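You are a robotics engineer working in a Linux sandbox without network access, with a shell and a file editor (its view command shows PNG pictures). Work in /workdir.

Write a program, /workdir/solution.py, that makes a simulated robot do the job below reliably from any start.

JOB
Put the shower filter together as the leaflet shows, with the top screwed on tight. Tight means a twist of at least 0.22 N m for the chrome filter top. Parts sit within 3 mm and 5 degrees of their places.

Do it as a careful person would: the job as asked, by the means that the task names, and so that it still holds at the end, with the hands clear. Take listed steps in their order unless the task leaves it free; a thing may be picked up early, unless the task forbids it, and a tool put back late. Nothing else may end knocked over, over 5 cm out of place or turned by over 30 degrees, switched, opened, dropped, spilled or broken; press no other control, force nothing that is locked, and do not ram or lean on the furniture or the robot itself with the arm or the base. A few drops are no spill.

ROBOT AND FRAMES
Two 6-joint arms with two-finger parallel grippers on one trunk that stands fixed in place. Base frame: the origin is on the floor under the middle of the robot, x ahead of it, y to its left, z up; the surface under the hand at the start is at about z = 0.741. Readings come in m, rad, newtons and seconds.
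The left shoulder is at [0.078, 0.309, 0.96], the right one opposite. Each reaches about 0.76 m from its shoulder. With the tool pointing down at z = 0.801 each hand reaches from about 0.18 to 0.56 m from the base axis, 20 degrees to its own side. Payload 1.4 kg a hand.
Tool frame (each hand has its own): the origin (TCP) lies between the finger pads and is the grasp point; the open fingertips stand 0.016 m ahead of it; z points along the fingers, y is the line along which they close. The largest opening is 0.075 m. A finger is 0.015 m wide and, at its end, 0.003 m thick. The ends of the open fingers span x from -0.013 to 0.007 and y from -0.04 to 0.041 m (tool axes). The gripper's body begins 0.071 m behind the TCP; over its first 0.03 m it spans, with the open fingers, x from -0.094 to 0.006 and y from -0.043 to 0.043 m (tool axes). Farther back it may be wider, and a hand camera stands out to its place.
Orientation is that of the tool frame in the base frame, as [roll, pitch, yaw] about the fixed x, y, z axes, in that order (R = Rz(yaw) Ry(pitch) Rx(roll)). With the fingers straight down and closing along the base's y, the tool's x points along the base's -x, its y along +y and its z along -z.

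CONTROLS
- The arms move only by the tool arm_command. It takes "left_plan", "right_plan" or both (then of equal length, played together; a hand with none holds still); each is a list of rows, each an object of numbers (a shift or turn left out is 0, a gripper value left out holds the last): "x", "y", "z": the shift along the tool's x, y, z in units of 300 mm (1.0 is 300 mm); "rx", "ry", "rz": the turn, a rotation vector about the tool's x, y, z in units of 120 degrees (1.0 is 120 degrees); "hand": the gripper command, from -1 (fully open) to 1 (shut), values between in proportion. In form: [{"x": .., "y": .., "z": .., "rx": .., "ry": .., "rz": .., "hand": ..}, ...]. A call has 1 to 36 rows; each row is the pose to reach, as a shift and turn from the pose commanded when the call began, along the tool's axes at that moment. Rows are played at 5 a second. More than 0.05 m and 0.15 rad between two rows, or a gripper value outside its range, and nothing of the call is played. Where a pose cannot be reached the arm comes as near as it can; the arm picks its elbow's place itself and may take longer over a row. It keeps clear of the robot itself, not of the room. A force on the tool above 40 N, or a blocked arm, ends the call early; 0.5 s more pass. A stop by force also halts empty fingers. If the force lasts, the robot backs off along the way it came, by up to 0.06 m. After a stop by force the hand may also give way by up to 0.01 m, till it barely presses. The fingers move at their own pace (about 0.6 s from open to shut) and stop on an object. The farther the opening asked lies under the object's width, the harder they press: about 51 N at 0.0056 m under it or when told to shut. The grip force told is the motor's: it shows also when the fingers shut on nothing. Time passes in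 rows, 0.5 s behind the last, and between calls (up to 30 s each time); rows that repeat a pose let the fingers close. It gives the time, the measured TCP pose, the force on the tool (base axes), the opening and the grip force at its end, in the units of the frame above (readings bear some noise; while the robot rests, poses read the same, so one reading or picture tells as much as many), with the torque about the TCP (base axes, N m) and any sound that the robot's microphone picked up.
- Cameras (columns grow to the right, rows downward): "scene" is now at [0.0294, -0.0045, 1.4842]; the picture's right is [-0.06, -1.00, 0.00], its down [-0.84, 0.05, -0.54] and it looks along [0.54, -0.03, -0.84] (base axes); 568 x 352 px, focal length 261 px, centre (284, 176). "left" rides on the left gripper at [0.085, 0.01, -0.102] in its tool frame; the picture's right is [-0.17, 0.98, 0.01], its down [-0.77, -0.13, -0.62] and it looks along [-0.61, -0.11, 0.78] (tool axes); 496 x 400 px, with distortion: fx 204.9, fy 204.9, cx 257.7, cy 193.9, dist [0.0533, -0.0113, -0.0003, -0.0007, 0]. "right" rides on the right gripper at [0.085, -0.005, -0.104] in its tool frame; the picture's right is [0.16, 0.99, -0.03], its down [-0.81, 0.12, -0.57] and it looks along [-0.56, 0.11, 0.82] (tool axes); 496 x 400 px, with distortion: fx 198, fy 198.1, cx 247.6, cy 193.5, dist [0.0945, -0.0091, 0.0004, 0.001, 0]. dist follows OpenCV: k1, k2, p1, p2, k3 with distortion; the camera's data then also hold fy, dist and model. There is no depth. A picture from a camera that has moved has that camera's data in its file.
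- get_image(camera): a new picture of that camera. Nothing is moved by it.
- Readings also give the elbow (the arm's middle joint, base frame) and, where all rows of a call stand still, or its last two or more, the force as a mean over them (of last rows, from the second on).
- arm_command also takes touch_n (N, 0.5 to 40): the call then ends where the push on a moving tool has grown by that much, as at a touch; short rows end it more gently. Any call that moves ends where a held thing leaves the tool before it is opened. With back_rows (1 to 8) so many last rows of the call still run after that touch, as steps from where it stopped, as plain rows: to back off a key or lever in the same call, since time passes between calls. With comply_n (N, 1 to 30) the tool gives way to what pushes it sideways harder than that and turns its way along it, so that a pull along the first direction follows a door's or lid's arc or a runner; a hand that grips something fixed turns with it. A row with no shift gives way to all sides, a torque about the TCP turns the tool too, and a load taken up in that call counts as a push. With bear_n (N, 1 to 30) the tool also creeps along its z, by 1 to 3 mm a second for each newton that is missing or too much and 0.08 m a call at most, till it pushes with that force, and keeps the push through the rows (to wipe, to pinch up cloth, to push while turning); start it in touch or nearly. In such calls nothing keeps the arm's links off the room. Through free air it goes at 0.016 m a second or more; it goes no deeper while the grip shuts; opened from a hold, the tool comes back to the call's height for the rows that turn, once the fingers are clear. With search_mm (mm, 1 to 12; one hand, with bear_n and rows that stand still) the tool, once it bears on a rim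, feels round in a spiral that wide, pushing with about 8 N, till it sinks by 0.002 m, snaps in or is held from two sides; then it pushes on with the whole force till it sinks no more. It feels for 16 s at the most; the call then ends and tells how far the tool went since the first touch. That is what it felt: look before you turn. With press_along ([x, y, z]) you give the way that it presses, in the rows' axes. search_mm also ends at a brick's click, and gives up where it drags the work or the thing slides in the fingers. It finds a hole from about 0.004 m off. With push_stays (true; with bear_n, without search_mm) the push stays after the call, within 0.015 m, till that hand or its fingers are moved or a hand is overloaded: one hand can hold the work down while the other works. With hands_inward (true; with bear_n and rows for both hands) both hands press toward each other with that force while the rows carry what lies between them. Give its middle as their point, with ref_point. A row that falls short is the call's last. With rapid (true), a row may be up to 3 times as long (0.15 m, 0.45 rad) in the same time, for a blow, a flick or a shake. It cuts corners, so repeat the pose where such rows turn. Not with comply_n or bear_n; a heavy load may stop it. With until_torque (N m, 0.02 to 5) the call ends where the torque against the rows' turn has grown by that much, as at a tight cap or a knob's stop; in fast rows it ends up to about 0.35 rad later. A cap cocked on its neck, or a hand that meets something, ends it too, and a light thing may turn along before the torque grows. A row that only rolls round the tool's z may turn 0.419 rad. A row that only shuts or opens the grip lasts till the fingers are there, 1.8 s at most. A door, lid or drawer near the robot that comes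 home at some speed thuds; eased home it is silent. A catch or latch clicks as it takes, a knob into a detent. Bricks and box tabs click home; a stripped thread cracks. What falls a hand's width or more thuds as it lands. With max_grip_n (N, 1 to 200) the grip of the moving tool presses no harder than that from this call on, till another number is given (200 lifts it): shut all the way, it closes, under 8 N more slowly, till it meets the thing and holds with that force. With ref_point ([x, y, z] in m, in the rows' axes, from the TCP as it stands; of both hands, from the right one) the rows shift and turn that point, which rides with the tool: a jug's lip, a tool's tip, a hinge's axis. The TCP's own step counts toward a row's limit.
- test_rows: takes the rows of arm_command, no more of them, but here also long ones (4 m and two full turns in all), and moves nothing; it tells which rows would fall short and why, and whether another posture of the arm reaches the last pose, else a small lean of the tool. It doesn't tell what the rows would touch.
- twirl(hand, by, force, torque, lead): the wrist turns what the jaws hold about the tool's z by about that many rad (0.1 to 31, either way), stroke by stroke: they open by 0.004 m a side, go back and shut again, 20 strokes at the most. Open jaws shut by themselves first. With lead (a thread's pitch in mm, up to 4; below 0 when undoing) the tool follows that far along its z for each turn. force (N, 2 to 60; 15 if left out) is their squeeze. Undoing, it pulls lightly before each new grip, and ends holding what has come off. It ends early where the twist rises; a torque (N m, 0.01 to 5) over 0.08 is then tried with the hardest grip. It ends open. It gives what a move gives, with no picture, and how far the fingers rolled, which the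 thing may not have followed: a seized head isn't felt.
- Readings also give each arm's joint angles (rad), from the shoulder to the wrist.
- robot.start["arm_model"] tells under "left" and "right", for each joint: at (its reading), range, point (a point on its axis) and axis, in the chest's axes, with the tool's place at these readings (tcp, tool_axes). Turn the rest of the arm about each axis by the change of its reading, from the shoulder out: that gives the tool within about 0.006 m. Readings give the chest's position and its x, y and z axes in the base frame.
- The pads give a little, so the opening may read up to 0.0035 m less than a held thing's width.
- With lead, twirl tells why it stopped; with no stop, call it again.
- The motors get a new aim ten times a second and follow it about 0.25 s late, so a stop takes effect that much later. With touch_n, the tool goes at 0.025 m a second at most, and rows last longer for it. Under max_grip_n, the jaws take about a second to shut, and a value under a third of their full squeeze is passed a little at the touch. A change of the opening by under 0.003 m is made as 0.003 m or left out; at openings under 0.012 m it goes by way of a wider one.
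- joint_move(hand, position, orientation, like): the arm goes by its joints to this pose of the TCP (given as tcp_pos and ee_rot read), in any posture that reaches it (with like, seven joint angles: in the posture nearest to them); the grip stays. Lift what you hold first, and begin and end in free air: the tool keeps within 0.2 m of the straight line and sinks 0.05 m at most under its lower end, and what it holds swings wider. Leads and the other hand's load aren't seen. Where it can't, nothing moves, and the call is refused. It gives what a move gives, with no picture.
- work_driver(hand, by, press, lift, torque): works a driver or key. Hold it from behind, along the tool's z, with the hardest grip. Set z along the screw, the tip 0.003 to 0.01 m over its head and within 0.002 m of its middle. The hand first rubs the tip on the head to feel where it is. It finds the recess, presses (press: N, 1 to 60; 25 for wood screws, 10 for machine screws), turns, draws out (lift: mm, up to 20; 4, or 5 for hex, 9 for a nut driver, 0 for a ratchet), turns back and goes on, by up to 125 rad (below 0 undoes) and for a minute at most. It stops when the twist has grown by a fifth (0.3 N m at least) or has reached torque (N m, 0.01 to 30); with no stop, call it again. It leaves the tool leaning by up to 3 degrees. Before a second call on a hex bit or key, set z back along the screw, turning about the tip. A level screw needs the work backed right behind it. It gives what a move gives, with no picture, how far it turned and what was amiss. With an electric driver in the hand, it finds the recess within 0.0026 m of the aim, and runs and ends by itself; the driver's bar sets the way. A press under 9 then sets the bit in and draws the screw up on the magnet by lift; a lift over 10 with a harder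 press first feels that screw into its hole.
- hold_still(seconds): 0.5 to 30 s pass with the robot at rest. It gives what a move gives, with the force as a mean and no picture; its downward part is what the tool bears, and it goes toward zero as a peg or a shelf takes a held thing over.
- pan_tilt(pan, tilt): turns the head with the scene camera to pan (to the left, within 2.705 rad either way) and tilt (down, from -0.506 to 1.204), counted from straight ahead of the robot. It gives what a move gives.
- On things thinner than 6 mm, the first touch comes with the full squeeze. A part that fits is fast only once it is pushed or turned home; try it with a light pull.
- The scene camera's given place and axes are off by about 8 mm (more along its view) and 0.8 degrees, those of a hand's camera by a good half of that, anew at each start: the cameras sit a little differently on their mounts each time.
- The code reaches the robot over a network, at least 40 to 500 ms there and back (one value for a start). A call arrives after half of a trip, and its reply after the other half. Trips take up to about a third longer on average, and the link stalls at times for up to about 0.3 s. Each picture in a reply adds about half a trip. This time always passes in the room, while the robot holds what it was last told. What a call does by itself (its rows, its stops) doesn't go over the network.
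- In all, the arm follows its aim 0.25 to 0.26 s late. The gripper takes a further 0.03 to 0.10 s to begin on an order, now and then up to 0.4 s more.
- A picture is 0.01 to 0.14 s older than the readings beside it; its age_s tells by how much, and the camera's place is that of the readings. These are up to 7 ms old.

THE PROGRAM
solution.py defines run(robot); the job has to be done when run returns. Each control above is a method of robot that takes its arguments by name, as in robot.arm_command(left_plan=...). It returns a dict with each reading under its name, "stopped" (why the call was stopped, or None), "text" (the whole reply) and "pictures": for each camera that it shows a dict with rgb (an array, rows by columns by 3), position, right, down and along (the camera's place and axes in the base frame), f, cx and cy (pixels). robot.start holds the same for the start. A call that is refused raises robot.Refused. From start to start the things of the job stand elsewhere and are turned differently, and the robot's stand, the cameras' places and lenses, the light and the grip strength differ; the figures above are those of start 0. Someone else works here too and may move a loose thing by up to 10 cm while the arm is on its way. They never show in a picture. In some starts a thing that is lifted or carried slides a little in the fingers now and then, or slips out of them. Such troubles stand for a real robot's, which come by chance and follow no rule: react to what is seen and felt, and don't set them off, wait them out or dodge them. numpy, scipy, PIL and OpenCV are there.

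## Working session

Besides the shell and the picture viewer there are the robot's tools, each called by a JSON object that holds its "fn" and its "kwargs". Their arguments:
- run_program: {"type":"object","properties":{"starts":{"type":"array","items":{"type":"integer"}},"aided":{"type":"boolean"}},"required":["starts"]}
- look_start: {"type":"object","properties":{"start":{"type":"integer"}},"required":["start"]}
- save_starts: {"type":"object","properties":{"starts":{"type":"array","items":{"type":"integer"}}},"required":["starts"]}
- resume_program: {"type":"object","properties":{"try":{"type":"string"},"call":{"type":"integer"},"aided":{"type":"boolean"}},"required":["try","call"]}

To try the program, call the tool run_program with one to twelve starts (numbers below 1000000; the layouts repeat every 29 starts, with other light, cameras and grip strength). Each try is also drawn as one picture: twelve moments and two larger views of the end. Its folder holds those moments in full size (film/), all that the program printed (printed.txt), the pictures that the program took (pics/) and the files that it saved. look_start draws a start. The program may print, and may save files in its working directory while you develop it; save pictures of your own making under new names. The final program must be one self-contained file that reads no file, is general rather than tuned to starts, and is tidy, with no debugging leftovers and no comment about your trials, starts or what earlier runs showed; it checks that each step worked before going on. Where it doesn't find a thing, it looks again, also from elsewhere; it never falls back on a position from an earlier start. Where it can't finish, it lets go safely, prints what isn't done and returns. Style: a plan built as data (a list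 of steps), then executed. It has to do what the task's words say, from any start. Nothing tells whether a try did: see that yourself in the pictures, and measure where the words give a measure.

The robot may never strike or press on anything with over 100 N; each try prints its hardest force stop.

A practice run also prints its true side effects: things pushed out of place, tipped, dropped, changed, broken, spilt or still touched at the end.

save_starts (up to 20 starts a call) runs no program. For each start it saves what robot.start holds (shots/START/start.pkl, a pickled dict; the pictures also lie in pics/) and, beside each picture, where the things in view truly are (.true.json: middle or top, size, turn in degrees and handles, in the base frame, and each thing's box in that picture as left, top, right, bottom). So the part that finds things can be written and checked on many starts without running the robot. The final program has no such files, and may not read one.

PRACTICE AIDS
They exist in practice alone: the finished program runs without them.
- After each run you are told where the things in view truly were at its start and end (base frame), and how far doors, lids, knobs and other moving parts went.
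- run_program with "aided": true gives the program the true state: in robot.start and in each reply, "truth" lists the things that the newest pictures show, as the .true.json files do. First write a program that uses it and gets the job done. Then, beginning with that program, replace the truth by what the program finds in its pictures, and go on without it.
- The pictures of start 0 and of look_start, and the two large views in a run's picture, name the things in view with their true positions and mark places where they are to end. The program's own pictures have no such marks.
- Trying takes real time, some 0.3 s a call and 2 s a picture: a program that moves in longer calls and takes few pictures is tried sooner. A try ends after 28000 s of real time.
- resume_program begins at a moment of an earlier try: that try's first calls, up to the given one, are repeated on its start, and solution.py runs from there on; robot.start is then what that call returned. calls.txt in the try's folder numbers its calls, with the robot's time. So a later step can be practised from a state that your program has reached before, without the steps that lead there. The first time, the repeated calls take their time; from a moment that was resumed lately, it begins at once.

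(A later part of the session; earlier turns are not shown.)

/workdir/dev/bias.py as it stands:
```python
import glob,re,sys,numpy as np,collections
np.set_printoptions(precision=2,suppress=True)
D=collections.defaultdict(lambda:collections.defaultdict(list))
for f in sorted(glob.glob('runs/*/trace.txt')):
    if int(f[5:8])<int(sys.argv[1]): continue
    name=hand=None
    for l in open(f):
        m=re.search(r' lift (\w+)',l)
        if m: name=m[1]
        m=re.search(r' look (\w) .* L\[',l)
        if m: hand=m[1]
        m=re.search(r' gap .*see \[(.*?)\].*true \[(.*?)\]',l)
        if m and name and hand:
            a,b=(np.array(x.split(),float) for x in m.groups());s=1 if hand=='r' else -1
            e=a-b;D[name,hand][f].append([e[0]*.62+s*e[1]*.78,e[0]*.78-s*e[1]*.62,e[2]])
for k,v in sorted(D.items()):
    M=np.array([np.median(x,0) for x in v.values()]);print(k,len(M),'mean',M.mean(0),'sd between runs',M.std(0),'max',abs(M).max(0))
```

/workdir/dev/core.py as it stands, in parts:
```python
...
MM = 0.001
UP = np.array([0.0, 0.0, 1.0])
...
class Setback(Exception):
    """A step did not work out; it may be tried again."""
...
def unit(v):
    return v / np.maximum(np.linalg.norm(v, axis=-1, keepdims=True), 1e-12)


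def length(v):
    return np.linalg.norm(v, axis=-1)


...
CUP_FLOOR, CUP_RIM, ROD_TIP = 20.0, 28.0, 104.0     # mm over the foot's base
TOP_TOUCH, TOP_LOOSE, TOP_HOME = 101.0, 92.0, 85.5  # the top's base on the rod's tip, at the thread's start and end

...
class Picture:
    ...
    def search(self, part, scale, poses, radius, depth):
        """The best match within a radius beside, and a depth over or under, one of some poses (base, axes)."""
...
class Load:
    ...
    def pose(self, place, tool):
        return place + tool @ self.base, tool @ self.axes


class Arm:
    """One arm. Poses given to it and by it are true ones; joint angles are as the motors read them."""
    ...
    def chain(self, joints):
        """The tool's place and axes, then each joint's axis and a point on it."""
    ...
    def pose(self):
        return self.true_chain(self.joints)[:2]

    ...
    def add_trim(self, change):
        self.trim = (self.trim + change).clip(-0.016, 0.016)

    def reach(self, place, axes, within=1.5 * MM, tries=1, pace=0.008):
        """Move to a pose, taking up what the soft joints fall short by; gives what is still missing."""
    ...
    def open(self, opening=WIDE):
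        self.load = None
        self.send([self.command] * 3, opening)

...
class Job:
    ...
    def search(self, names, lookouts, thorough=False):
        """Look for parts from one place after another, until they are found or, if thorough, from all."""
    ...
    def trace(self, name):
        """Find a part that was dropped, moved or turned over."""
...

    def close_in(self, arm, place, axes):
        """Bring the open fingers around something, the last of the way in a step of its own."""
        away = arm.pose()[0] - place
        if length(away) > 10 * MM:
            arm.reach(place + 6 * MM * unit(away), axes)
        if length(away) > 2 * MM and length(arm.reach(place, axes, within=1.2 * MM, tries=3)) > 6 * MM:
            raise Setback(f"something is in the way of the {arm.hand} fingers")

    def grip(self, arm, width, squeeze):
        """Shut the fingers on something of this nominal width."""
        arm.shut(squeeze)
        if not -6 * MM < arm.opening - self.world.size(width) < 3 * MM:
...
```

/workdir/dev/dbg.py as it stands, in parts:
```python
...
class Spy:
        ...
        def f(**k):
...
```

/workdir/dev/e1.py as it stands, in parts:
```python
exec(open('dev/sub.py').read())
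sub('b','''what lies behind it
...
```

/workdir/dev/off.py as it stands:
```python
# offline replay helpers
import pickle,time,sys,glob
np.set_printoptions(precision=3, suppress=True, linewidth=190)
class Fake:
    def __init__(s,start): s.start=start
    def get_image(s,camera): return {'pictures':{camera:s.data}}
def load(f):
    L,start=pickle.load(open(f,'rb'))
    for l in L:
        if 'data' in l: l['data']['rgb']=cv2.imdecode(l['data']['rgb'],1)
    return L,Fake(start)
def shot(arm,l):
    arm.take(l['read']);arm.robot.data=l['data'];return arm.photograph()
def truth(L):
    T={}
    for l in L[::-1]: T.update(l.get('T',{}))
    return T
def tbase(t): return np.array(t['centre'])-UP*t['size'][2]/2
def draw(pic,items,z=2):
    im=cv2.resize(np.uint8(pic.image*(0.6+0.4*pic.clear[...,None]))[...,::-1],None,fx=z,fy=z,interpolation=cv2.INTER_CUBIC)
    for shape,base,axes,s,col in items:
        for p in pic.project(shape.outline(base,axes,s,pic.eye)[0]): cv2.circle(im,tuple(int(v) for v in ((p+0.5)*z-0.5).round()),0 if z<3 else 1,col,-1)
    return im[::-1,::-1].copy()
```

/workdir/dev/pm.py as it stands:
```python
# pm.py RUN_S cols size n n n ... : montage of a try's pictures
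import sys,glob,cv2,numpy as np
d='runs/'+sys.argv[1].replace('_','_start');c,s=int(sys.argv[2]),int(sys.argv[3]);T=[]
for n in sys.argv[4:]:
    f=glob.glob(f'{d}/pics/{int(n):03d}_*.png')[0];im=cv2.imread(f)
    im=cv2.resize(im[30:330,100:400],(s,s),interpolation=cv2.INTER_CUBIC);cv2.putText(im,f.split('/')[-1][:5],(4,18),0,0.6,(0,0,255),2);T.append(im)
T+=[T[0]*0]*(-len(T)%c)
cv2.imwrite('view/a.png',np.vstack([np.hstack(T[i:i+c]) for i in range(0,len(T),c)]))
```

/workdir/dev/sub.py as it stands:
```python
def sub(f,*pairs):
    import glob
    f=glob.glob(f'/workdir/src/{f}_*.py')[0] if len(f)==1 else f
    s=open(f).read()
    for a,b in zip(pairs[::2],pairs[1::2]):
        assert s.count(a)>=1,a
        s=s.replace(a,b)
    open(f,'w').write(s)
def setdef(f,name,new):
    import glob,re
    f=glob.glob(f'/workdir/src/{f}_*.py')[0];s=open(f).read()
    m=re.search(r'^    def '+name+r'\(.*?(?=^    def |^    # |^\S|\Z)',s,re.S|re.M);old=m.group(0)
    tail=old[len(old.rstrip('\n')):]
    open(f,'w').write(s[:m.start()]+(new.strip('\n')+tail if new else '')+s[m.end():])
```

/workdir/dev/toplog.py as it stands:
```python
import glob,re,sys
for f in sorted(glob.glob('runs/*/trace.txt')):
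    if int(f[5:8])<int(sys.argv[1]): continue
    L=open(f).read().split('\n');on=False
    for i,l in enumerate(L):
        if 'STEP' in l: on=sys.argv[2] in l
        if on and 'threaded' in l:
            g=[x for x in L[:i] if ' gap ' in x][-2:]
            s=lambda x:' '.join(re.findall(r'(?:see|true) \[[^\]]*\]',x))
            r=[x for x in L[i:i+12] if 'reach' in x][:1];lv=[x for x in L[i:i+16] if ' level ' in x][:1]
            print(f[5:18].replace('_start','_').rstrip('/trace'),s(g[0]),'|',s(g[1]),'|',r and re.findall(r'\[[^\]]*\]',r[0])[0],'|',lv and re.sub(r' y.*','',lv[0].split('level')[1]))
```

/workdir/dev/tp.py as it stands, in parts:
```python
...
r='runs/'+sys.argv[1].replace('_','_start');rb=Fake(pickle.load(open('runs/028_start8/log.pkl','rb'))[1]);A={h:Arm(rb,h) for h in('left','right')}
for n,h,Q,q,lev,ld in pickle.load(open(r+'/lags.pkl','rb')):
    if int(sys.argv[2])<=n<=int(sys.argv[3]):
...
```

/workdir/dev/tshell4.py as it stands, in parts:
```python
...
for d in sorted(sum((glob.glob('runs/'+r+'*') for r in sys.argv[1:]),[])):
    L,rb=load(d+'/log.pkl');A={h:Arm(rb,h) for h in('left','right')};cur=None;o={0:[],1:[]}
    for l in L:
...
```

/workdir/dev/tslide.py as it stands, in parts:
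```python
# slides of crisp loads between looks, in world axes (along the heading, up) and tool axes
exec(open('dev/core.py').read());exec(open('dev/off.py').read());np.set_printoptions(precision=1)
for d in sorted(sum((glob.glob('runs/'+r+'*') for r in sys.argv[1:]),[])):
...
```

```bash
cd /workdir && cp dev/final_v3.py solution.py; python3 dev/bias.py 66; python3 dev/toplog.py 66 "the top"; for s in 066_start3029 066_start3024 066_start3006 065_start3029; do echo == $s; grep -B9 -A9 -E "SETBACK (some|the left)" runs/$s/trace.txt | cut -c1-130; done
```

```text
('carbon', 'l') 8 mean [-0.31  0.17 -0.03] sd between runs [0.5  0.55 0.48] max [1.31 0.87 0.8 ]
('cotton', 'l') 8 mean [-0.18  0.17 -0.06] sd between runs [0.46 0.44 0.36] max [0.87 0.86 0.8 ]
('mineral', 'l') 8 mean [-0.05  0.26 -0.04] sd between runs [0.4  0.52 0.45] max [0.71 1.01 0.7 ]
('shell', 'r') 8 mean [-0.22  0.13  0.25] sd between runs [0.88 0.52 1.08] max [1.96 0.83 2.4 ]
('top', 'r') 8 mean [ 0.42  0.16 -2.34] sd between runs [0.54 0.69 0.59] max [1.22 1.26 3.7 ]
('washer', 'r') 8 mean [-0.15  0.37  1.8 ] sd between runs [0.53 0.51 1.43] max [1.11 0.92 4.2 ]
066_1043 see [-0.5 -0.3 101.] true [-1. 0. 105.] | see [0.7 0.2 92.7] true [-1. 0. 95.] | [0.7 0.1 0.2] |  top 92.0 seat 92.0 top[0. 0. 90.] t0
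066_2030 see [0.7 -0.4 101.6] true [0. -2. 104.] | see [-0. 0.4 92.] true [0. -1. 94.] | [0.8 -0.2 0.5] |  top 91.0 seat 92.0 top[0. 0. 88.] t0
066_3002 see [0.5 -0.4 104.] true [0. -1. 105.5] | see [-0.4 0.4 92.7] true [0. 0. 94.5] | [0.5 -0.3 -1.9] |  top 92.5 seat 92.0 top[0. 0. 92.] t0
066_3006 see [-0.2 -0.5 100.9] true [-1. -1. 103.] | see [-0.9 -1.4 89.9] true [0. -1. 92.] | [-0.1 -0.2 -0.4] |  top 90.5 seat 92.0 top[0. 0. 87.] t0
066_3017 see [-0.4 -0.2 111.3] true [-1. -1. 112.5] | see [0.7 -0.1 95.9] true [0. 0. 98.5] | [-0. -0.4 -0.5] |  top 92.0 seat 92.0 top[0. 0. 96.] t0
066_3021 see [0.2 0.1 113.] true [1. 0. 115.5] | see [-0.2 -0.4 95.8] true [1. 0. 99.5] | [0.5 0.2 1.7] |  top 91.0 seat 92.0 top[0. 0. 97.] t0
066_3024 see [0.6 0. 108.6] true [-1. 0. 111.] | see [0.7 -0.5 93.6] true [0. 0. 96.] | [-0.1 -0.7 -0.1] |  top 91.0 seat 92.0 top[0. 0. 94.] t0
066_3029 see [0.8 0.2 110.1] true [0. 1. 112.5] | see [-0.1 -0.9 96.5] true [-1. 0. 98.5] | [-0.2 -0.2 0.7] |  top 91.0 seat 92.0 top[0. 0. 95.] t0
== 066_start3029
104 STEP put on the first cartridge clock 195 real 309
106 lift carbon
108 look l min102 car101 cot84 top29 she18 s1.030
109 reach [-0.3 -2.9 -1.1] [-0.3 -2.5 -4.9]
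110 look l car88 s1.031
112 reach [-0.8 -0.5 -4.4] [-1. -2.9 -8.6]
115 reach [0.4 0.2 2.6] [-1.9 -2.3 -6.]
116 look l car75 s1.031
119 shut 49.5 8.8
119 SETBACK the left fingers didn't get the hold they should
119 recover
121 lift carbon
123 look l min104 car92 cot99 top26 she15 s1.031
124 reach [-0.9 2.9 -1.8] [-0.7 2.5 -5.5]
125 look l car93 s1.031
127 reach [-2.2 -0.8 -6.1] [-2.6 1.8 -10.7]
128 reach [-0.8 0.6 -0.7] [-3.2 2.3 -11.3]
129 look l car81 s1.032
132 shut 45.8 9.3
== 066_start3024
110 STEP put on the first cartridge clock 235 real 370
112 lift carbon
114 look l min102 car99 cot82 top17 she46 s1.013
115 reach [-1. -1.1 -1.6] [-0.9 -0.9 -5.3]
116 look l car86 s1.013
118 reach [-0.9 -0.2 -1.2] [-1.6 -1.1 -6.4]
121 reach [0.2 -0. 1.6] [-2.8 -1.1 -6.4]
122 look l car69 s1.013
125 shut 49.7 9.0
125 SETBACK the left fingers didn't get the hold they should
125 recover
127 lift carbon
129 look l min107 car91 cot72 top43 she27 s1.013
130 reach [-1.7 2.5 -0.8] [-1.4 2.1 -4.7]
131 look l car91 s1.013
133 reach [-1.3 0. -3.5] [-2.5 2.2 -7.6]
134 reach [0.3 -0.2 -0.9] [-2.3 2. -8.4]
135 look l car76 s1.013
138 shut 44.0 11.1
== 066_start3006
247 look l sta127 s0.953
247 level carbon 68.9 seat 67.4 car[0. 0. 65.] t0 y-172.0 foo[324. -4. 747.] t0 y38.0
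247 STEP put on the shell clock 430 real 713
249 lift shell
251 look r top25 she82 s0.953
252 reach [1.4 -1.9 -1.] [1.2 -1.6 -4.9]
253 look r she85 s0.953
255 reach [-3.1 -2.2 -5.7] [-1.5 -3.5 -9.7]
258 reach [2.5 2.2 5.3] [1.4 -0.9 0.1]
258 SETBACK something is in the way of the right fingers
258 recover
260 lift shell
262 look r top27 she75 s0.953
263 reach [0.9 -0.1 -0.9] [0.7 -0.1 -4.8]
264 look r she85 s0.953
266 reach [-1.6 -2.8 -6.] [-0.6 -2.5 -9.8]
267 reach [-0.8 -1.2 -1.1] [-1.4 -3.5 -10.8]
268 look r she89 s0.953
271 shut 50.2 22.8
== 065_start3029
105 look r sta123 s1.031
105 level washer 23.0 seat 20.0 was[0. 0. 20.] t0 y-19.0 foo[320. -2. 740.] t0 y22.0
105 STEP put on the first cartridge clock 188 real 211
107 lift carbon
109 look l min103 car100 cot85 top25 she13 s1.030
110 reach [-0.3 -2.8 -0.8] [-0.2 -2.4 -4.6]
111 look l car88 s1.030
113 reach [-0.7 0.1 -4.5] [-0.9 -2.2 -8.4]
116 reach [2.8 0. 6.] [0.9 -2.6 0.3]
116 SETBACK something is in the way of the left fingers
116 recover
118 lift carbon
120 look l min102 car89 cot100 top41 she13 s1.030
121 reach [-1.1 2.9 -1.] [-0.9 2.5 -4.9]
122 look l car94 s1.030
124 reach [-2.7 0.4 -7.3] [-3.2 2.8 -11.]
125 reach [-0.6 -0.6 -0.2] [-3.7 2.3 -11.2]
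126 look l car81 s1.031
129 shut 45.5 8.6
```

```bash
cd /workdir && export OMP_NUM_THREADS=1 && cat > dev/tclose.py <<'E'
exec(open('dev/core.py').read());exec(open('dev/off.py').read());import re;np.set_printoptions(precision=1);out=[]
for d in sorted(sum((glob.glob('runs/'+r+'*') for r in sys.argv[1:]),[])):
    T=open(d+'/trace.txt').read().split('\n');LG={x[0]:x for x in pickle.load(open(d+'/lags.pkl','rb'))};st=pickle.load(open(d+'/log.pkl','rb'))[1];A={h:Arm(Fake(st),h) for h in('left','right')}
    for i,l in enumerate(T):
        if ' lift ' in l and len(T)>i+9 and all('reach' in T[i+k] for k in (2,4,5)):
            n0,n1,n2=(int(T[i+k].split()[0]) for k in (2,4,5));m=lambda k:np.array(re.search(r'\[(.*?)\]',T[i+k])[1].split(),float)
            a=A[LG[n1][1]];pos=lambda q:a.chain(q)[0]*1000;goal=pos(LG[n2][3])+m(5);ax=a.chain(LG[n2][3])[1]
            out.append((length((goal/1000-a.pivots[0])[:2]),'%s %s lean %.2f'%(d[5:].replace('start',''),l.split()[-1][:3],np.arccos(-ax[2,2])),' '.join('c%.1f/%.1f'%((pos(LG[n][2][-1])-goal)[2],(pos(LG[n][3])-goal)[2]) for n in range(n1,n2+1)),m(5),'SETBACK' in ''.join(T[i+6:i+9])))
out.sort(key=lambda o:o[0]);print(len(out))
for o in out:
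    if o[0]>0.535 or abs(o[3][2])>1.5 or o[4]: print('%.3f'%o[0],*o[1:4],'FAIL'*o[4])
E
python3 dev/tclose.py 055 061 065 066
```

```text
126
0.358 061_2058 was lean 0.30 c4.0/8.3 c-4.0/0.8 c-4.7/-1.9 c-3.2/-1.9 [0.2 0.1 1.9] 
0.359 061_2030 top lean 0.33 c3.8/9.2 c-5.0/-0.3 c-4.8/-1.7 c-3.4/-1.7 [1.3 0.1 1.7] 
0.399 055_1041 min lean 0.37 c3.4/9.7 c-5.7/-0.3 c-5.5/-2.2 c-3.6/-2.6 [ 1.  -0.4  2.6] 
0.442 061_2058 she lean 0.31 c5.1/13.2 c-7.0/-0.1 c-7.0/-2.7 c-4.7/-2.7 [ 0.4 -0.2  2.7] 
0.442 066_1043 she lean 0.31 c3.4/11.4 c-7.1/-0.2 c-7.0/-1.7 c-5.5/-2.0 [ 1.  -0.6  2. ] 
0.449 061_2037 cot lean 0.37 c2.9/7.6 c-4.4/1.8 c-5.9/-2.8 c-3.5/-2.9 [ 1.  -0.3  2.9] 
0.451 055_1027 min lean 0.38 c2.9/10.3 c-6.6/1.6 c-7.8/-1.3 c-6.6/-2.9 [ 2.6 -0.3  2.9] 
0.457 061_2058 top lean 0.31 c4.4/11.0 c-5.8/2.4 c-7.9/-1.8 c-6.3/-2.2 [ 1.4 -0.9  2.2] 
0.458 066_3021 min lean 0.31 c3.1/11.2 c-7.4/-0.6 c-6.9/-2.4 c-4.9/-2.3 [ 0.8 -0.3  2.3] 
0.464 066_1043 foo lean 0.30 c3.6/11.0 c-6.8/0.2 c-7.0/-2.6 c-4.8/-2.6 [1.1 0.4 2.6] 
0.464 061_2058 foo lean 0.31 c4.0/12.2 c-7.3/0.3 c-7.6/-3.1 c-5.0/-3.1 [1.2 0.5 3.1] 
0.469 061_2037 top lean 0.40 c2.3/7.2 c-4.8/3.4 c-7.7/2.9 c-10.2/2.6 [-2.1  0.2 -2.6] 
0.473 061_2030 she lean 0.34 c3.0/10.7 c-7.0/1.2 c-8.1/-2.2 c-6.2/-2.2 [ 1.4 -0.5  2.2] 
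0.476 055_1041 car lean 0.38 c2.8/8.8 c-5.6/2.1 c-7.4/-2.0 c-5.7/-2.0 [ 1.2 -0.2  2. ] 
0.478 055_1018 she lean 0.37 c3.2/11.5 c-7.5/1.6 c-8.9/-3.0 c-6.3/-2.9 [1.2 0.1 2.9] 
0.479 066_3002 cot lean 0.35 c2.9/11.5 c-7.8/-0.6 c-7.3/-2.7 c-4.9/-2.7 [0.9 0.3 2.7] 
0.485 055_1018 foo lean 0.44 c4.2/12.2 c-6.9/2.0 c-8.5/-2.1 c-6.7/-2.0 [ 0.9 -0.2  2. ] 
0.490 066_3017 car lean 0.40 c2.5/10.4 c-7.2/-0.3 c-7.0/-2.6 c-4.8/-2.5 [1.  0.3 2.5] 
0.490 066_3029 min lean 0.37 c2.2/8.7 c-6.0/2.3 c-8.0/1.8 c-9.5/1.6 [-2.7  0.3 -1.6] 
0.494 065_3029 she lean 0.33 c3.7/12.5 c-7.8/0.8 c-8.5/-1.8 c-6.9/-1.8 [ 0.6 -0.1  1.8] 
0.501 066_3029 foo lean 0.32 c2.7/11.2 c-7.8/0.5 c-8.3/-2.4 c-6.3/-2.5 [-0.1  0.5  2.5] 
0.502 061_2030 min lean 0.37 c3.1/11.8 c-7.8/-1.6 c-6.4/-1.9 c-4.8/-1.8 [ 1.  -0.1  1.8] 
0.503 066_2030 min lean 0.35 c2.9/6.8 c-3.7/1.1 c-4.6/0.3 c-4.8/-4.7 [ 2.4 -0.6  4.7] 
0.511 066_3017 foo lean 0.40 c3.3/12.3 c-8.0/0.3 c-8.2/-1.8 c-6.7/-1.7 [-0.3  0.   1.7] 
0.520 066_1043 car lean 0.39 c2.1/11.2 c-8.3/1.1 c-9.2/-4.3 c-5.6/-4.1 [ 1.6 -0.5  4.1] 
0.521 055_1043 car lean 0.40 c0.5/9.7 c-8.6/0.3 c-8.9/-1.8 c-7.4/-1.9 [ 0.2 -0.5  1.9] 
0.535 066_3021 cot lean 0.33 c2.0/11.6 c-8.7/1.3 c-9.8/1.1 [-0.6  1.2 -1.1] 
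0.544 061_2037 she lean 0.39 c1.8/12.4 c-9.6/-0.8 [0.1 0.  0.8] 
0.553 061_2058 cot lean 0.40 c2.0/8.9 c-6.4/0.9 [-0.1  0.4 -0.9] 
0.553 055_1043 cot lean 0.40 c1.3/10.4 c-8.3/0.2 [-0.  -0.6 -0.2] 
0.554 066_1043 cot lean 0.39 c0.8/8.6 c-7.2/-3.1 c-4.5/-3.0 c-1.9/-3.0 [ 2.3 -0.6  3. ] 
0.560 066_2030 car lean 0.52 c1.4/8.6 c-6.8/4.7 c-10.8/-1.1 [-0.1  0.2  1.1] 
0.561 061_2030 car lean 0.52 c1.4/11.8 c-9.5/0.3 c-9.7/-2.3 c-7.7/-2.2 [ 0.5 -0.3  2.2] 
0.561 066_3024 car lean 0.40 c0.6/7.2 c-6.4/3.6 c-9.5/-2.0 c-7.9/-1.6 [ 0.2 -0.   1.6] FAIL
0.562 055_1027 top lean 0.41 c1.7/9.1 c-7.0/0.3 [-1.2 -0.2 -0.3] 
0.563 066_3024 car lean 0.40 c1.1/9.4 c-7.7/0.9 [ 0.3 -0.2 -0.9] 
0.566 055_1018 top lean 0.53 c1.9/12.6 c-9.7/-0.4 [-0.5  0.   0.4] FAIL
0.569 055_1018 top lean 0.54 c0.9/11.7 c-10.2/0.5 c-10.8/-1.3 c-9.8/-2.0 [-4.3  1.4  2. ] 
0.581 066_3029 car lean 0.51 c0.4/12.0 c-10.6/0.7 [-0.8  0.6 -0.7] 
0.581 066_3029 car lean 0.49 c1.0/10.3 c-8.6/2.0 c-10.4/-2.6 c-8.2/-2.6 [0.4 0.2 2.6] FAIL
0.582 065_3029 car lean 0.49 c1.3/10.4 c-8.4/1.4 c-9.7/-5.8 c-4.8/-6.0 [2.8 0.  6. ] FAIL
0.582 065_3029 car lean 0.51 c1.1/13.1 c-11.0/0.2 [-0.6 -0.6 -0.2] 
0.590 055_1027 she lean 0.57 c0.6/9.0 c-8.0/0.3 [-1.2 -1.1 -0.3] 
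0.595 055_1043 min lean 0.56 c0.3/11.4 c-10.2/-4.3 c-6.6/-3.3 c-3.8/0.2 [-0.8  0.8 -0.2] 
0.596 066_1043 min lean 0.56 c0.7/12.6 c-10.9/0.2 [-0.4  0.3 -0.2] 
0.596 061_2058 min lean 0.56 c0.1/8.6 c-8.1/2.7 c-10.4/-0.7 [-1.2  0.3  0.7] 
0.605 066_3006 she lean 0.66 c1.2/11.9 c-9.8/1.1 [-0.8 -1.2 -1.1] 
0.605 066_3006 she lean 0.64 c1.1/11.6 c-9.7/-1.6 c-8.4/-4.8 c-4.4/-5.3 [2.5 2.2 5.3] FAIL
```

```bash
cd /workdir && export OMP_NUM_THREADS=1 && python3 - <<'E'
exec(open('dev/sub.py').read())
setdef('g','close_in','''
    def close_in(self, arm, place, axes):
        """Bring the open fingers around something, the last of the way in a step of its own."""
        away = arm.pose()[0] - place
        if length(away) > 10 * MM:
            arm.reach(place + 6 * MM * unit(away), axes)
        if length(away) > 2 * MM and abs(arm.reach(place, axes)).max() > 1.2 * MM:
            arm.add_trim(2 * MM * UP)  # any correction lets the arm sag a little more
            if length(arm.reach(place, axes, tries=2)) > 6 * MM:
                raise Setback(f"something is in the way of the {arm.hand} fingers")
''')
sub('b','= 101.0, 92.0','= 100.0, 92.0')
E
cat src/[a-h]_*.py > solution.py && awk 'length>120' solution.py; python3 -m py_compile solution.py && cp solution.py dev/final_v4.py && cp solution.py dev/core.py; diff dev/final_v3.py solution.py; python3 -c "print([(s,s%29) for s in range(4002,4014)])"
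```

```text
172,173c172,173
< CUP_FLOOR, CUP_RIM, ROD_TIP = 20.0, 28.0, 104.0  # mm over the foot's base
< TOP_LOOSE, TOP_HOME = 92.0, 85.5                 # the top's base at the thread's start and end
---
> CUP_FLOOR, CUP_RIM, ROD_TIP = 20.0, 28.0, 104.0     # mm over the foot's base
> TOP_TOUCH, TOP_LOOSE, TOP_HOME = 100.0, 92.0, 85.5  # the top's base on the rod's tip, at the thread's start and end
229a230,233
>     def uncover(self):
>         """Of what is left out, bring back all but its edges."""
>         self.clear = np.maximum(self.clear, 1 - cv2.dilate(self.clear, np.ones((11, 11))))
> 
890,893c894,896
<         if not part.shape.solids:  # the stack shows through it, and from close by drowns its lower rim
<             if self.room(base[None]) < 0.01:
<                 return
<             self.hide(["foot"], picture)
---
>         if not part.shape.solids:  # a clear rim shows best where it passes in front of the fingers
>             part = replace(part, crispness=0.4)
>             picture.uncover()
1166,1167c1169,1172
<         if length(away) > 2 * MM and length(arm.reach(place, axes, within=1.2 * MM, tries=3)) > 6 * MM:
<             raise Setback(f"something is in the way of the {arm.hand} fingers")
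---
>         if length(away) > 2 * MM and abs(arm.reach(place, axes)).max() > 1.2 * MM:
>             arm.add_trim(2 * MM * UP)  # any correction lets the arm sag a little more
>             if length(arm.reach(place, axes, tries=2)) > 6 * MM:
>                 raise Setback(f"something is in the way of the {arm.hand} fingers")
1238c1243,1244
<         self.let_go(arm)
---
>         if tilt_of(arm.load.pose(*arm.pose())[1]) < 0.3:  # else it may fall either way
>             self.world.new_spot(arm.load.name, base)
1239a1246
>         self.let_go(arm)
1244d1250
<         self.world.new_spot("foot", self.last_touch)
1305,1306c1311,1312
<     def gap_seen(self, picture, base, level):
<         """The way from a load's base to a level of the rod, true across the line of sight; and that line."""
---
>     def rod_seen(self, picture, level):
>         """Where a picture shows a level of the rod."""
1309,1310c1315
<         goal = foot.base + self.world.size(level) * foot.axes[:, 2] if foot.merit > 0.55 else self.on_rod(level)
<         return goal - base, base - picture.eye
---
>         return foot.base + self.world.size(level) * foot.axes[:, 2] if foot.merit > 0.55 else self.on_rod(level)
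1313c1318
<         """That way from both hands' cameras, which see the rod from two sides."""
---
>         """The way from a load's base to a level of the rod; each hand's camera tells it across its line of sight."""
1315c1320,1321
<         own, own_ray = self.gap_seen(picture, arm.load.pose(*arm.pose())[0], level)
---
>         base = arm.load.pose(*arm.pose())[0]
>         own, across = self.rod_seen(picture, level) - base, np.cross(UP, base - picture.eye)
1317,1318c1323,1325
<         gap, ray = self.gap_seen(picture, self.world.load_from_aside(arm, picture), level)
<         across = np.cross(UP, own_ray)
---
>         goal = self.rod_seen(picture, level)
>         base = self.world.load_from_aside(arm, picture)
>         gap, ray = goal - base, base - picture.eye
1336a1344,1351
>     def bring(self, arm):
>         """Carry the load over the rod, with a stop beside it to see whether the load has slid down on the way."""
>         over = self.on_rod(ROD_TIP + 32)
>         x, y, _ = arm.pose()[0] - over
>         self.travel(arm, *self.upright_at(arm, over + 0.085 * unit(np.array([max(x, 0), y, 0]))))
>         self.world.look(arm)
>         arm.move(*self.upright_at(arm, over), pace=0.02)
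> 
1340,1341c1355,1356
<         mouth = self.seat("cartridge") if name == "shell" else ROD_TIP
<         self.travel(arm, *self.upright_at(arm, self.on_rod(ROD_TIP + 28)))
---
>         mouth = {"shell": self.seat("cartridge"), "top": TOP_TOUCH}.get(name, ROD_TIP)
>         self.bring(arm)
[(4002, 0), (4003, 1), (4004, 2), (4005, 3), (4006, 4), (4007, 5), (4008, 6), (4009, 7), (4010, 8), (4011, 9), (4012, 10), (4013, 11)]
```

{"fn": "run_program", "kwargs": {"starts": [4002,4003,4004,4005,4006,4007,4008,4009,4010,4011,4012,4013]}}

```text
start 4002: the simulator could not run this start; take another

start 4003: the simulator could not run this start; take another

start 4004: the simulator could not run this start; take another

start 4005: the simulator could not run this start; take another

start 4006: the program ran to its end; ended at 896 s after 560 calls; force stops 0; side effects: none; picture: runs/067_start4006/film.png
truly, at the start (base frame, m): chrome filter foot middle [0.436, 0.085, 0.798], turned 76.0 degrees; blue sealing washer middle [0.435, -0.03, 0.762], turned -51.0 degrees; mineral cartridge middle [0.421, 0.274, 0.763], turned 37.0 degrees; cotton cartridge middle [0.386, 0.363, 0.763], turned 149.0 degrees; carbon cartridge middle [0.488, 0.348, 0.763], turned 176.0 degrees; clear filter shell middle [0.503, -0.032, 0.785], turned 115.0 degrees; chrome filter top middle [0.551, -0.097, 0.771], turned -16.0 degrees; blue cartridge tray middle [0.431, 0.333, 0.753], turned -64.0 degrees; green filter tray middle [0.491, -0.063, 0.753], turned -73.0 degrees
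truly, at the end (base frame, m): chrome filter foot middle [0.33, 0.007, 0.798], turned -50.0 degrees; mineral cartridge middle [0.33, 0.007, 0.781], turned -113.0 degrees; cotton cartridge middle [0.329, 0.007, 0.802], turned -17.0 degrees; carbon cartridge middle [0.329, 0.007, 0.823], turned 15.0 degrees; clear filter shell middle [0.329, 0.006, 0.803], turned 33.0 degrees; chrome filter top middle [0.33, 0.007, 0.849], turned -107.0 degrees; blue cartridge tray middle [0.431, 0.333, 0.753], turned -64.0 degrees
put in the washer: the shell is no longer where it was
put in the washer: the washer is no longer where it was
The filter is together and its top is tight.

start 4007: the program ran to its end; ended at 898 s after 560 calls; force stops 0; side effects: none; picture: runs/067_start4007/film.png
truly, at the start (base frame, m): chrome filter foot middle [0.461, -0.041, 0.802], turned 144.0 degrees; blue sealing washer middle [0.478, -0.175, 0.762], turned -119.0 degrees; mineral cartridge middle [0.49, 0.13, 0.764], turned 82.0 degrees; cotton cartridge middle [0.569, 0.12, 0.764], turned -80.0 degrees; carbon cartridge middle [0.577, 0.193, 0.764], turned -118.0 degrees; clear filter shell middle [0.581, -0.208, 0.788], turned 82.0 degrees; chrome filter top middle [0.469, -0.27, 0.772], turned 117.0 degrees; green filter tray middle [0.524, -0.232, 0.753], turned -95.0 degrees
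truly, at the end (base frame, m): chrome filter foot middle [0.319, 0.003, 0.802], turned 62.0 degrees; mineral cartridge middle [0.319, 0.003, 0.783], turned -43.0 degrees; cotton cartridge middle [0.319, 0.003, 0.806], turned 140.0 degrees; carbon cartridge middle [0.319, 0.003, 0.829], turned 107.0 degrees; clear filter shell middle [0.318, 0.003, 0.807], turned 23.0 degrees; chrome filter top middle [0.319, 0.003, 0.857], turned 93.0 degrees; green filter tray middle [0.524, -0.232, 0.753], turned -95.0 degrees; blue cartridge tray middle [0.536, 0.186, 0.753], turned -92.0 degrees
The filter is together and its top is tight.

start 4008: the simulator could not run this start; take another

start 4009: the program ran to its end; ended at 910 s after 528 calls; force stops 0; side effects: none; picture: runs/067_start4009/film.png
truly, at the start (base frame, m): chrome filter foot middle [0.466, 0.031, 0.799], turned 20.0 degrees; blue sealing washer middle [0.524, -0.093, 0.758], turned 81.0 degrees; carbon cartridge middle [0.554, 0.265, 0.76], turned -65.0 degrees; mineral cartridge middle [0.571, 0.207, 0.76], turned 34.0 degrees; cotton cartridge middle [0.503, 0.203, 0.76], turned -79.0 degrees; clear filter shell middle [0.598, -0.195, 0.784], turned -164.0 degrees; chrome filter top middle [0.519, -0.193, 0.769], turned 45.0 degrees; blue cartridge tray middle [0.559, 0.247, 0.749], turned -91.0 degrees
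truly, at the end (base frame, m): chrome filter foot middle [0.329, 0.004, 0.799], turned -105.0 degrees; carbon cartridge middle [0.329, 0.004, 0.78], turned 180.0 degrees; mineral cartridge middle [0.329, 0.004, 0.803], turned -114.0 degrees; cotton cartridge middle [0.329, 0.004, 0.827], turned 135.0 degrees; clear filter shell middle [0.329, 0.003, 0.804], turned 123.0 degrees; chrome filter top middle [0.329, 0.004, 0.855], turned -14.0 degrees; blue cartridge tray middle [0.559, 0.247, 0.749], turned -91.0 degrees; green filter tray middle [0.558, -0.145, 0.749], turned -96.0 degrees
The filter is together and its top is tight.

start 4010: the simulator could not run this start; take another

start 4011: the program ran to its end; ended at 869 s after 524 calls; force stops 0; side effects: none; picture: runs/067_start4011/film.png
truly, at the start (base frame, m): chrome filter foot middle [0.509, 0.121, 0.796], turned -102.0 degrees; blue sealing washer middle [0.496, -0.026, 0.762], turned 78.0 degrees; cotton cartridge middle [0.503, 0.393, 0.762], turned 72.0 degrees; carbon cartridge middle [0.504, 0.281, 0.762], turned -71.0 degrees; mineral cartridge middle [0.547, 0.317, 0.762], turned 33.0 degrees; clear filter shell middle [0.597, 0.001, 0.784], turned 133.0 degrees; chrome filter top middle [0.557, -0.093, 0.77], turned 104.0 degrees; blue cartridge tray middle [0.488, 0.343, 0.753], turned -83.0 degrees
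truly, at the end (base frame, m): chrome filter foot middle [0.335, -0.005, 0.796], turned 83.0 degrees; cotton cartridge middle [0.335, -0.005, 0.78], turned -137.0 degrees; carbon cartridge middle [0.334, -0.005, 0.8], turned 84.0 degrees; mineral cartridge middle [0.335, -0.005, 0.821], turned -165.0 degrees; clear filter shell middle [0.335, -0.006, 0.801], turned -32.0 degrees; chrome filter top middle [0.335, -0.005, 0.846], turned 94.0 degrees; blue cartridge tray middle [0.488, 0.343, 0.753], turned -83.0 degrees
stand the filter on the table: the top isn't all the way down
The filter is together and its top is tight.

start 4012: the simulator could not run this start; take another

start 4013: the simulator could not run this start; take another
```

```bash
cd /workdir; df -h . /tmp | tail -2; free -m; ls -d runs/067*; ls runs/067_start4002 2>/dev/null; ps aux --sort=-rss | head -5 | cut -c1-150; ls runs/067_start4011/pics | grep png | tail -8 | tr '\n' ' '
```

```text
/dev/vda        252G   14G   68G  17% /
/dev/vda        252G   14G   68G  17% /
               total        used        free      shared  buff/cache   available
Mem:            3984         401        3336          13         529        3583
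Swap:              0           0           0
runs/067_start4002
runs/067_start4003
runs/067_start4004
runs/067_start4005
runs/067_start4006
runs/067_start4007
runs/067_start4008
runs/067_start4009
runs/067_start4010
runs/067_start4011
runs/067_start4012
runs/067_start4013
pics
printed.txt
solution.py
USER       PID %CPU %MEM    VSZ   RSS TTY      STAT START   TIME COMMAND
root         1  0.3  0.3  69124 14200 ?        S<Ll Jan04   6:34 /process_api --firecracker-init --addr 0.0.0.0:2024 --max-ws-buffer-size 32768 --bloc
agent      449  0.0  0.1   6140  5216 ?        Ss   Jan04   0:01 bash /dev/fd/3
agent    17343  0.0  0.1   7112  4216 ?        R    21:01   0:00 ps aux --sort=-rss
525_right.png 533_right.png 536_left.png 538_left.png 557_right.png 565_right.png 567_right.png 571_right.png 
```

```bash
cd /workdir && for d in runs/067*; do echo $d $(ls $d/pics | grep png | tail -1) $(ls -l --time-style=+%H:%M:%S $d/pics | sed -n '2p;$p' | awk '{print $6}') "$(cat $d/printed.txt | tail -3 | cut -c1-200)"; done; python3 dev/pm.py 067_4011 3 450 557 565 571
```

```text
runs/067_start4002 557_left.png 00:00:00 00:00:00 
runs/067_start4003 582_right.png 00:00:00 00:00:00 find the parts: the washer is nowhere to be seen
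runs/067_start4004 558_left.png 00:00:00 00:00:00 stand the foot where both hands reach it: the foot is no longer where it was
runs/067_start4005 567_right.png 00:00:00 00:00:00 put on the top: the right fingers didn't get the hold they should
put on the top: the right fingers didn't get the hold they should
runs/067_start4006 609_right.png 00:00:00 00:00:00 put in the washer: the shell is no longer where it was
put in the washer: the washer is no longer where it was
The filter is together and its top is tight.
runs/067_start4007 606_right.png 00:00:00 00:00:00 The filter is together and its top is tight.
runs/067_start4008 552_left.png 00:00:00 00:00:00 
runs/067_start4009 573_right.png 00:00:00 00:00:00 The filter is together and its top is tight.
runs/067_start4010 532_left.png 00:00:00 00:00:00 put on the first cartridge: the left fingers didn't get the hold they should
runs/067_start4011 571_right.png 00:00:00 00:00:00 stand the filter on the table: the top isn't all the way down
The filter is together and its top is tight.
runs/067_start4012 588_right.png 00:00:00 00:00:00 put on the third cartridge: the carbon slipped out of the fingers
runs/067_start4013 481_right.png 00:00:00 00:00:00 stand the foot where both hands reach it: the foot is no longer where it was
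```

View /workdir/view/a.png

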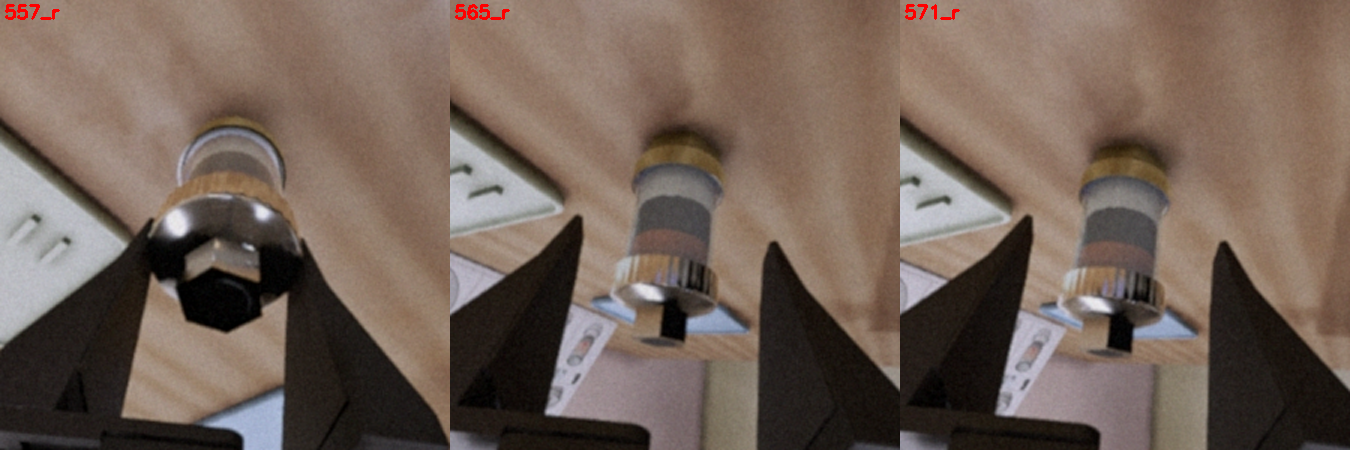

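```bash
cd /workdir && python3 - <<'E'
import glob,cv2,numpy as np
T=[]
for s in (4002,4003,4004,4005,4008,4010,4012,4013):
    F=sorted(glob.glob(f'runs/067_start{s}/pics/*.png'));print(s,' '.join(f.split('/')[-1][:5].replace('_','') for f in F[-12:]))
    im=cv2.resize(cv2.imread(F[-1]),(372,300),interpolation=cv2.INTER_AREA);cv2.putText(im,str(s),(4,18),0,0.6,(0,0,255),2);T.append(im)
cv2.imwrite('view/a.png',np.vstack([np.hstack(T[:4]),np.hstack(T[4:])]))
E
```

```text
4002 479r 499r 502r 521r 524r 536r 539s 542r 544r 552r 555l 557l
4003 455r 474r 477r 496r 499r 518r 521r 542r 545r 563r 566r 582r
4004 477r 496r 499r 518r 521r 536r 539s 542r 545r 553r 556l 558l
4005 489r 492r 511r 514r 528r 531s 534r 537r 546r 549l 551l 567r
4008 473r 492r 495r 514r 517r 529r 532s 535r 538r 546r 549l 552l
4010 456r 475r 478r 496r 499r 512r 514s 517r 519r 527r 530l 532l
4012 490r 508r 511r 530r 533r 552r 555r 571r 573s 576r 579r 588r
4013 369r 372r 391r 394r 413r 416r 434r 438r 456r 459r 478r 481r
```

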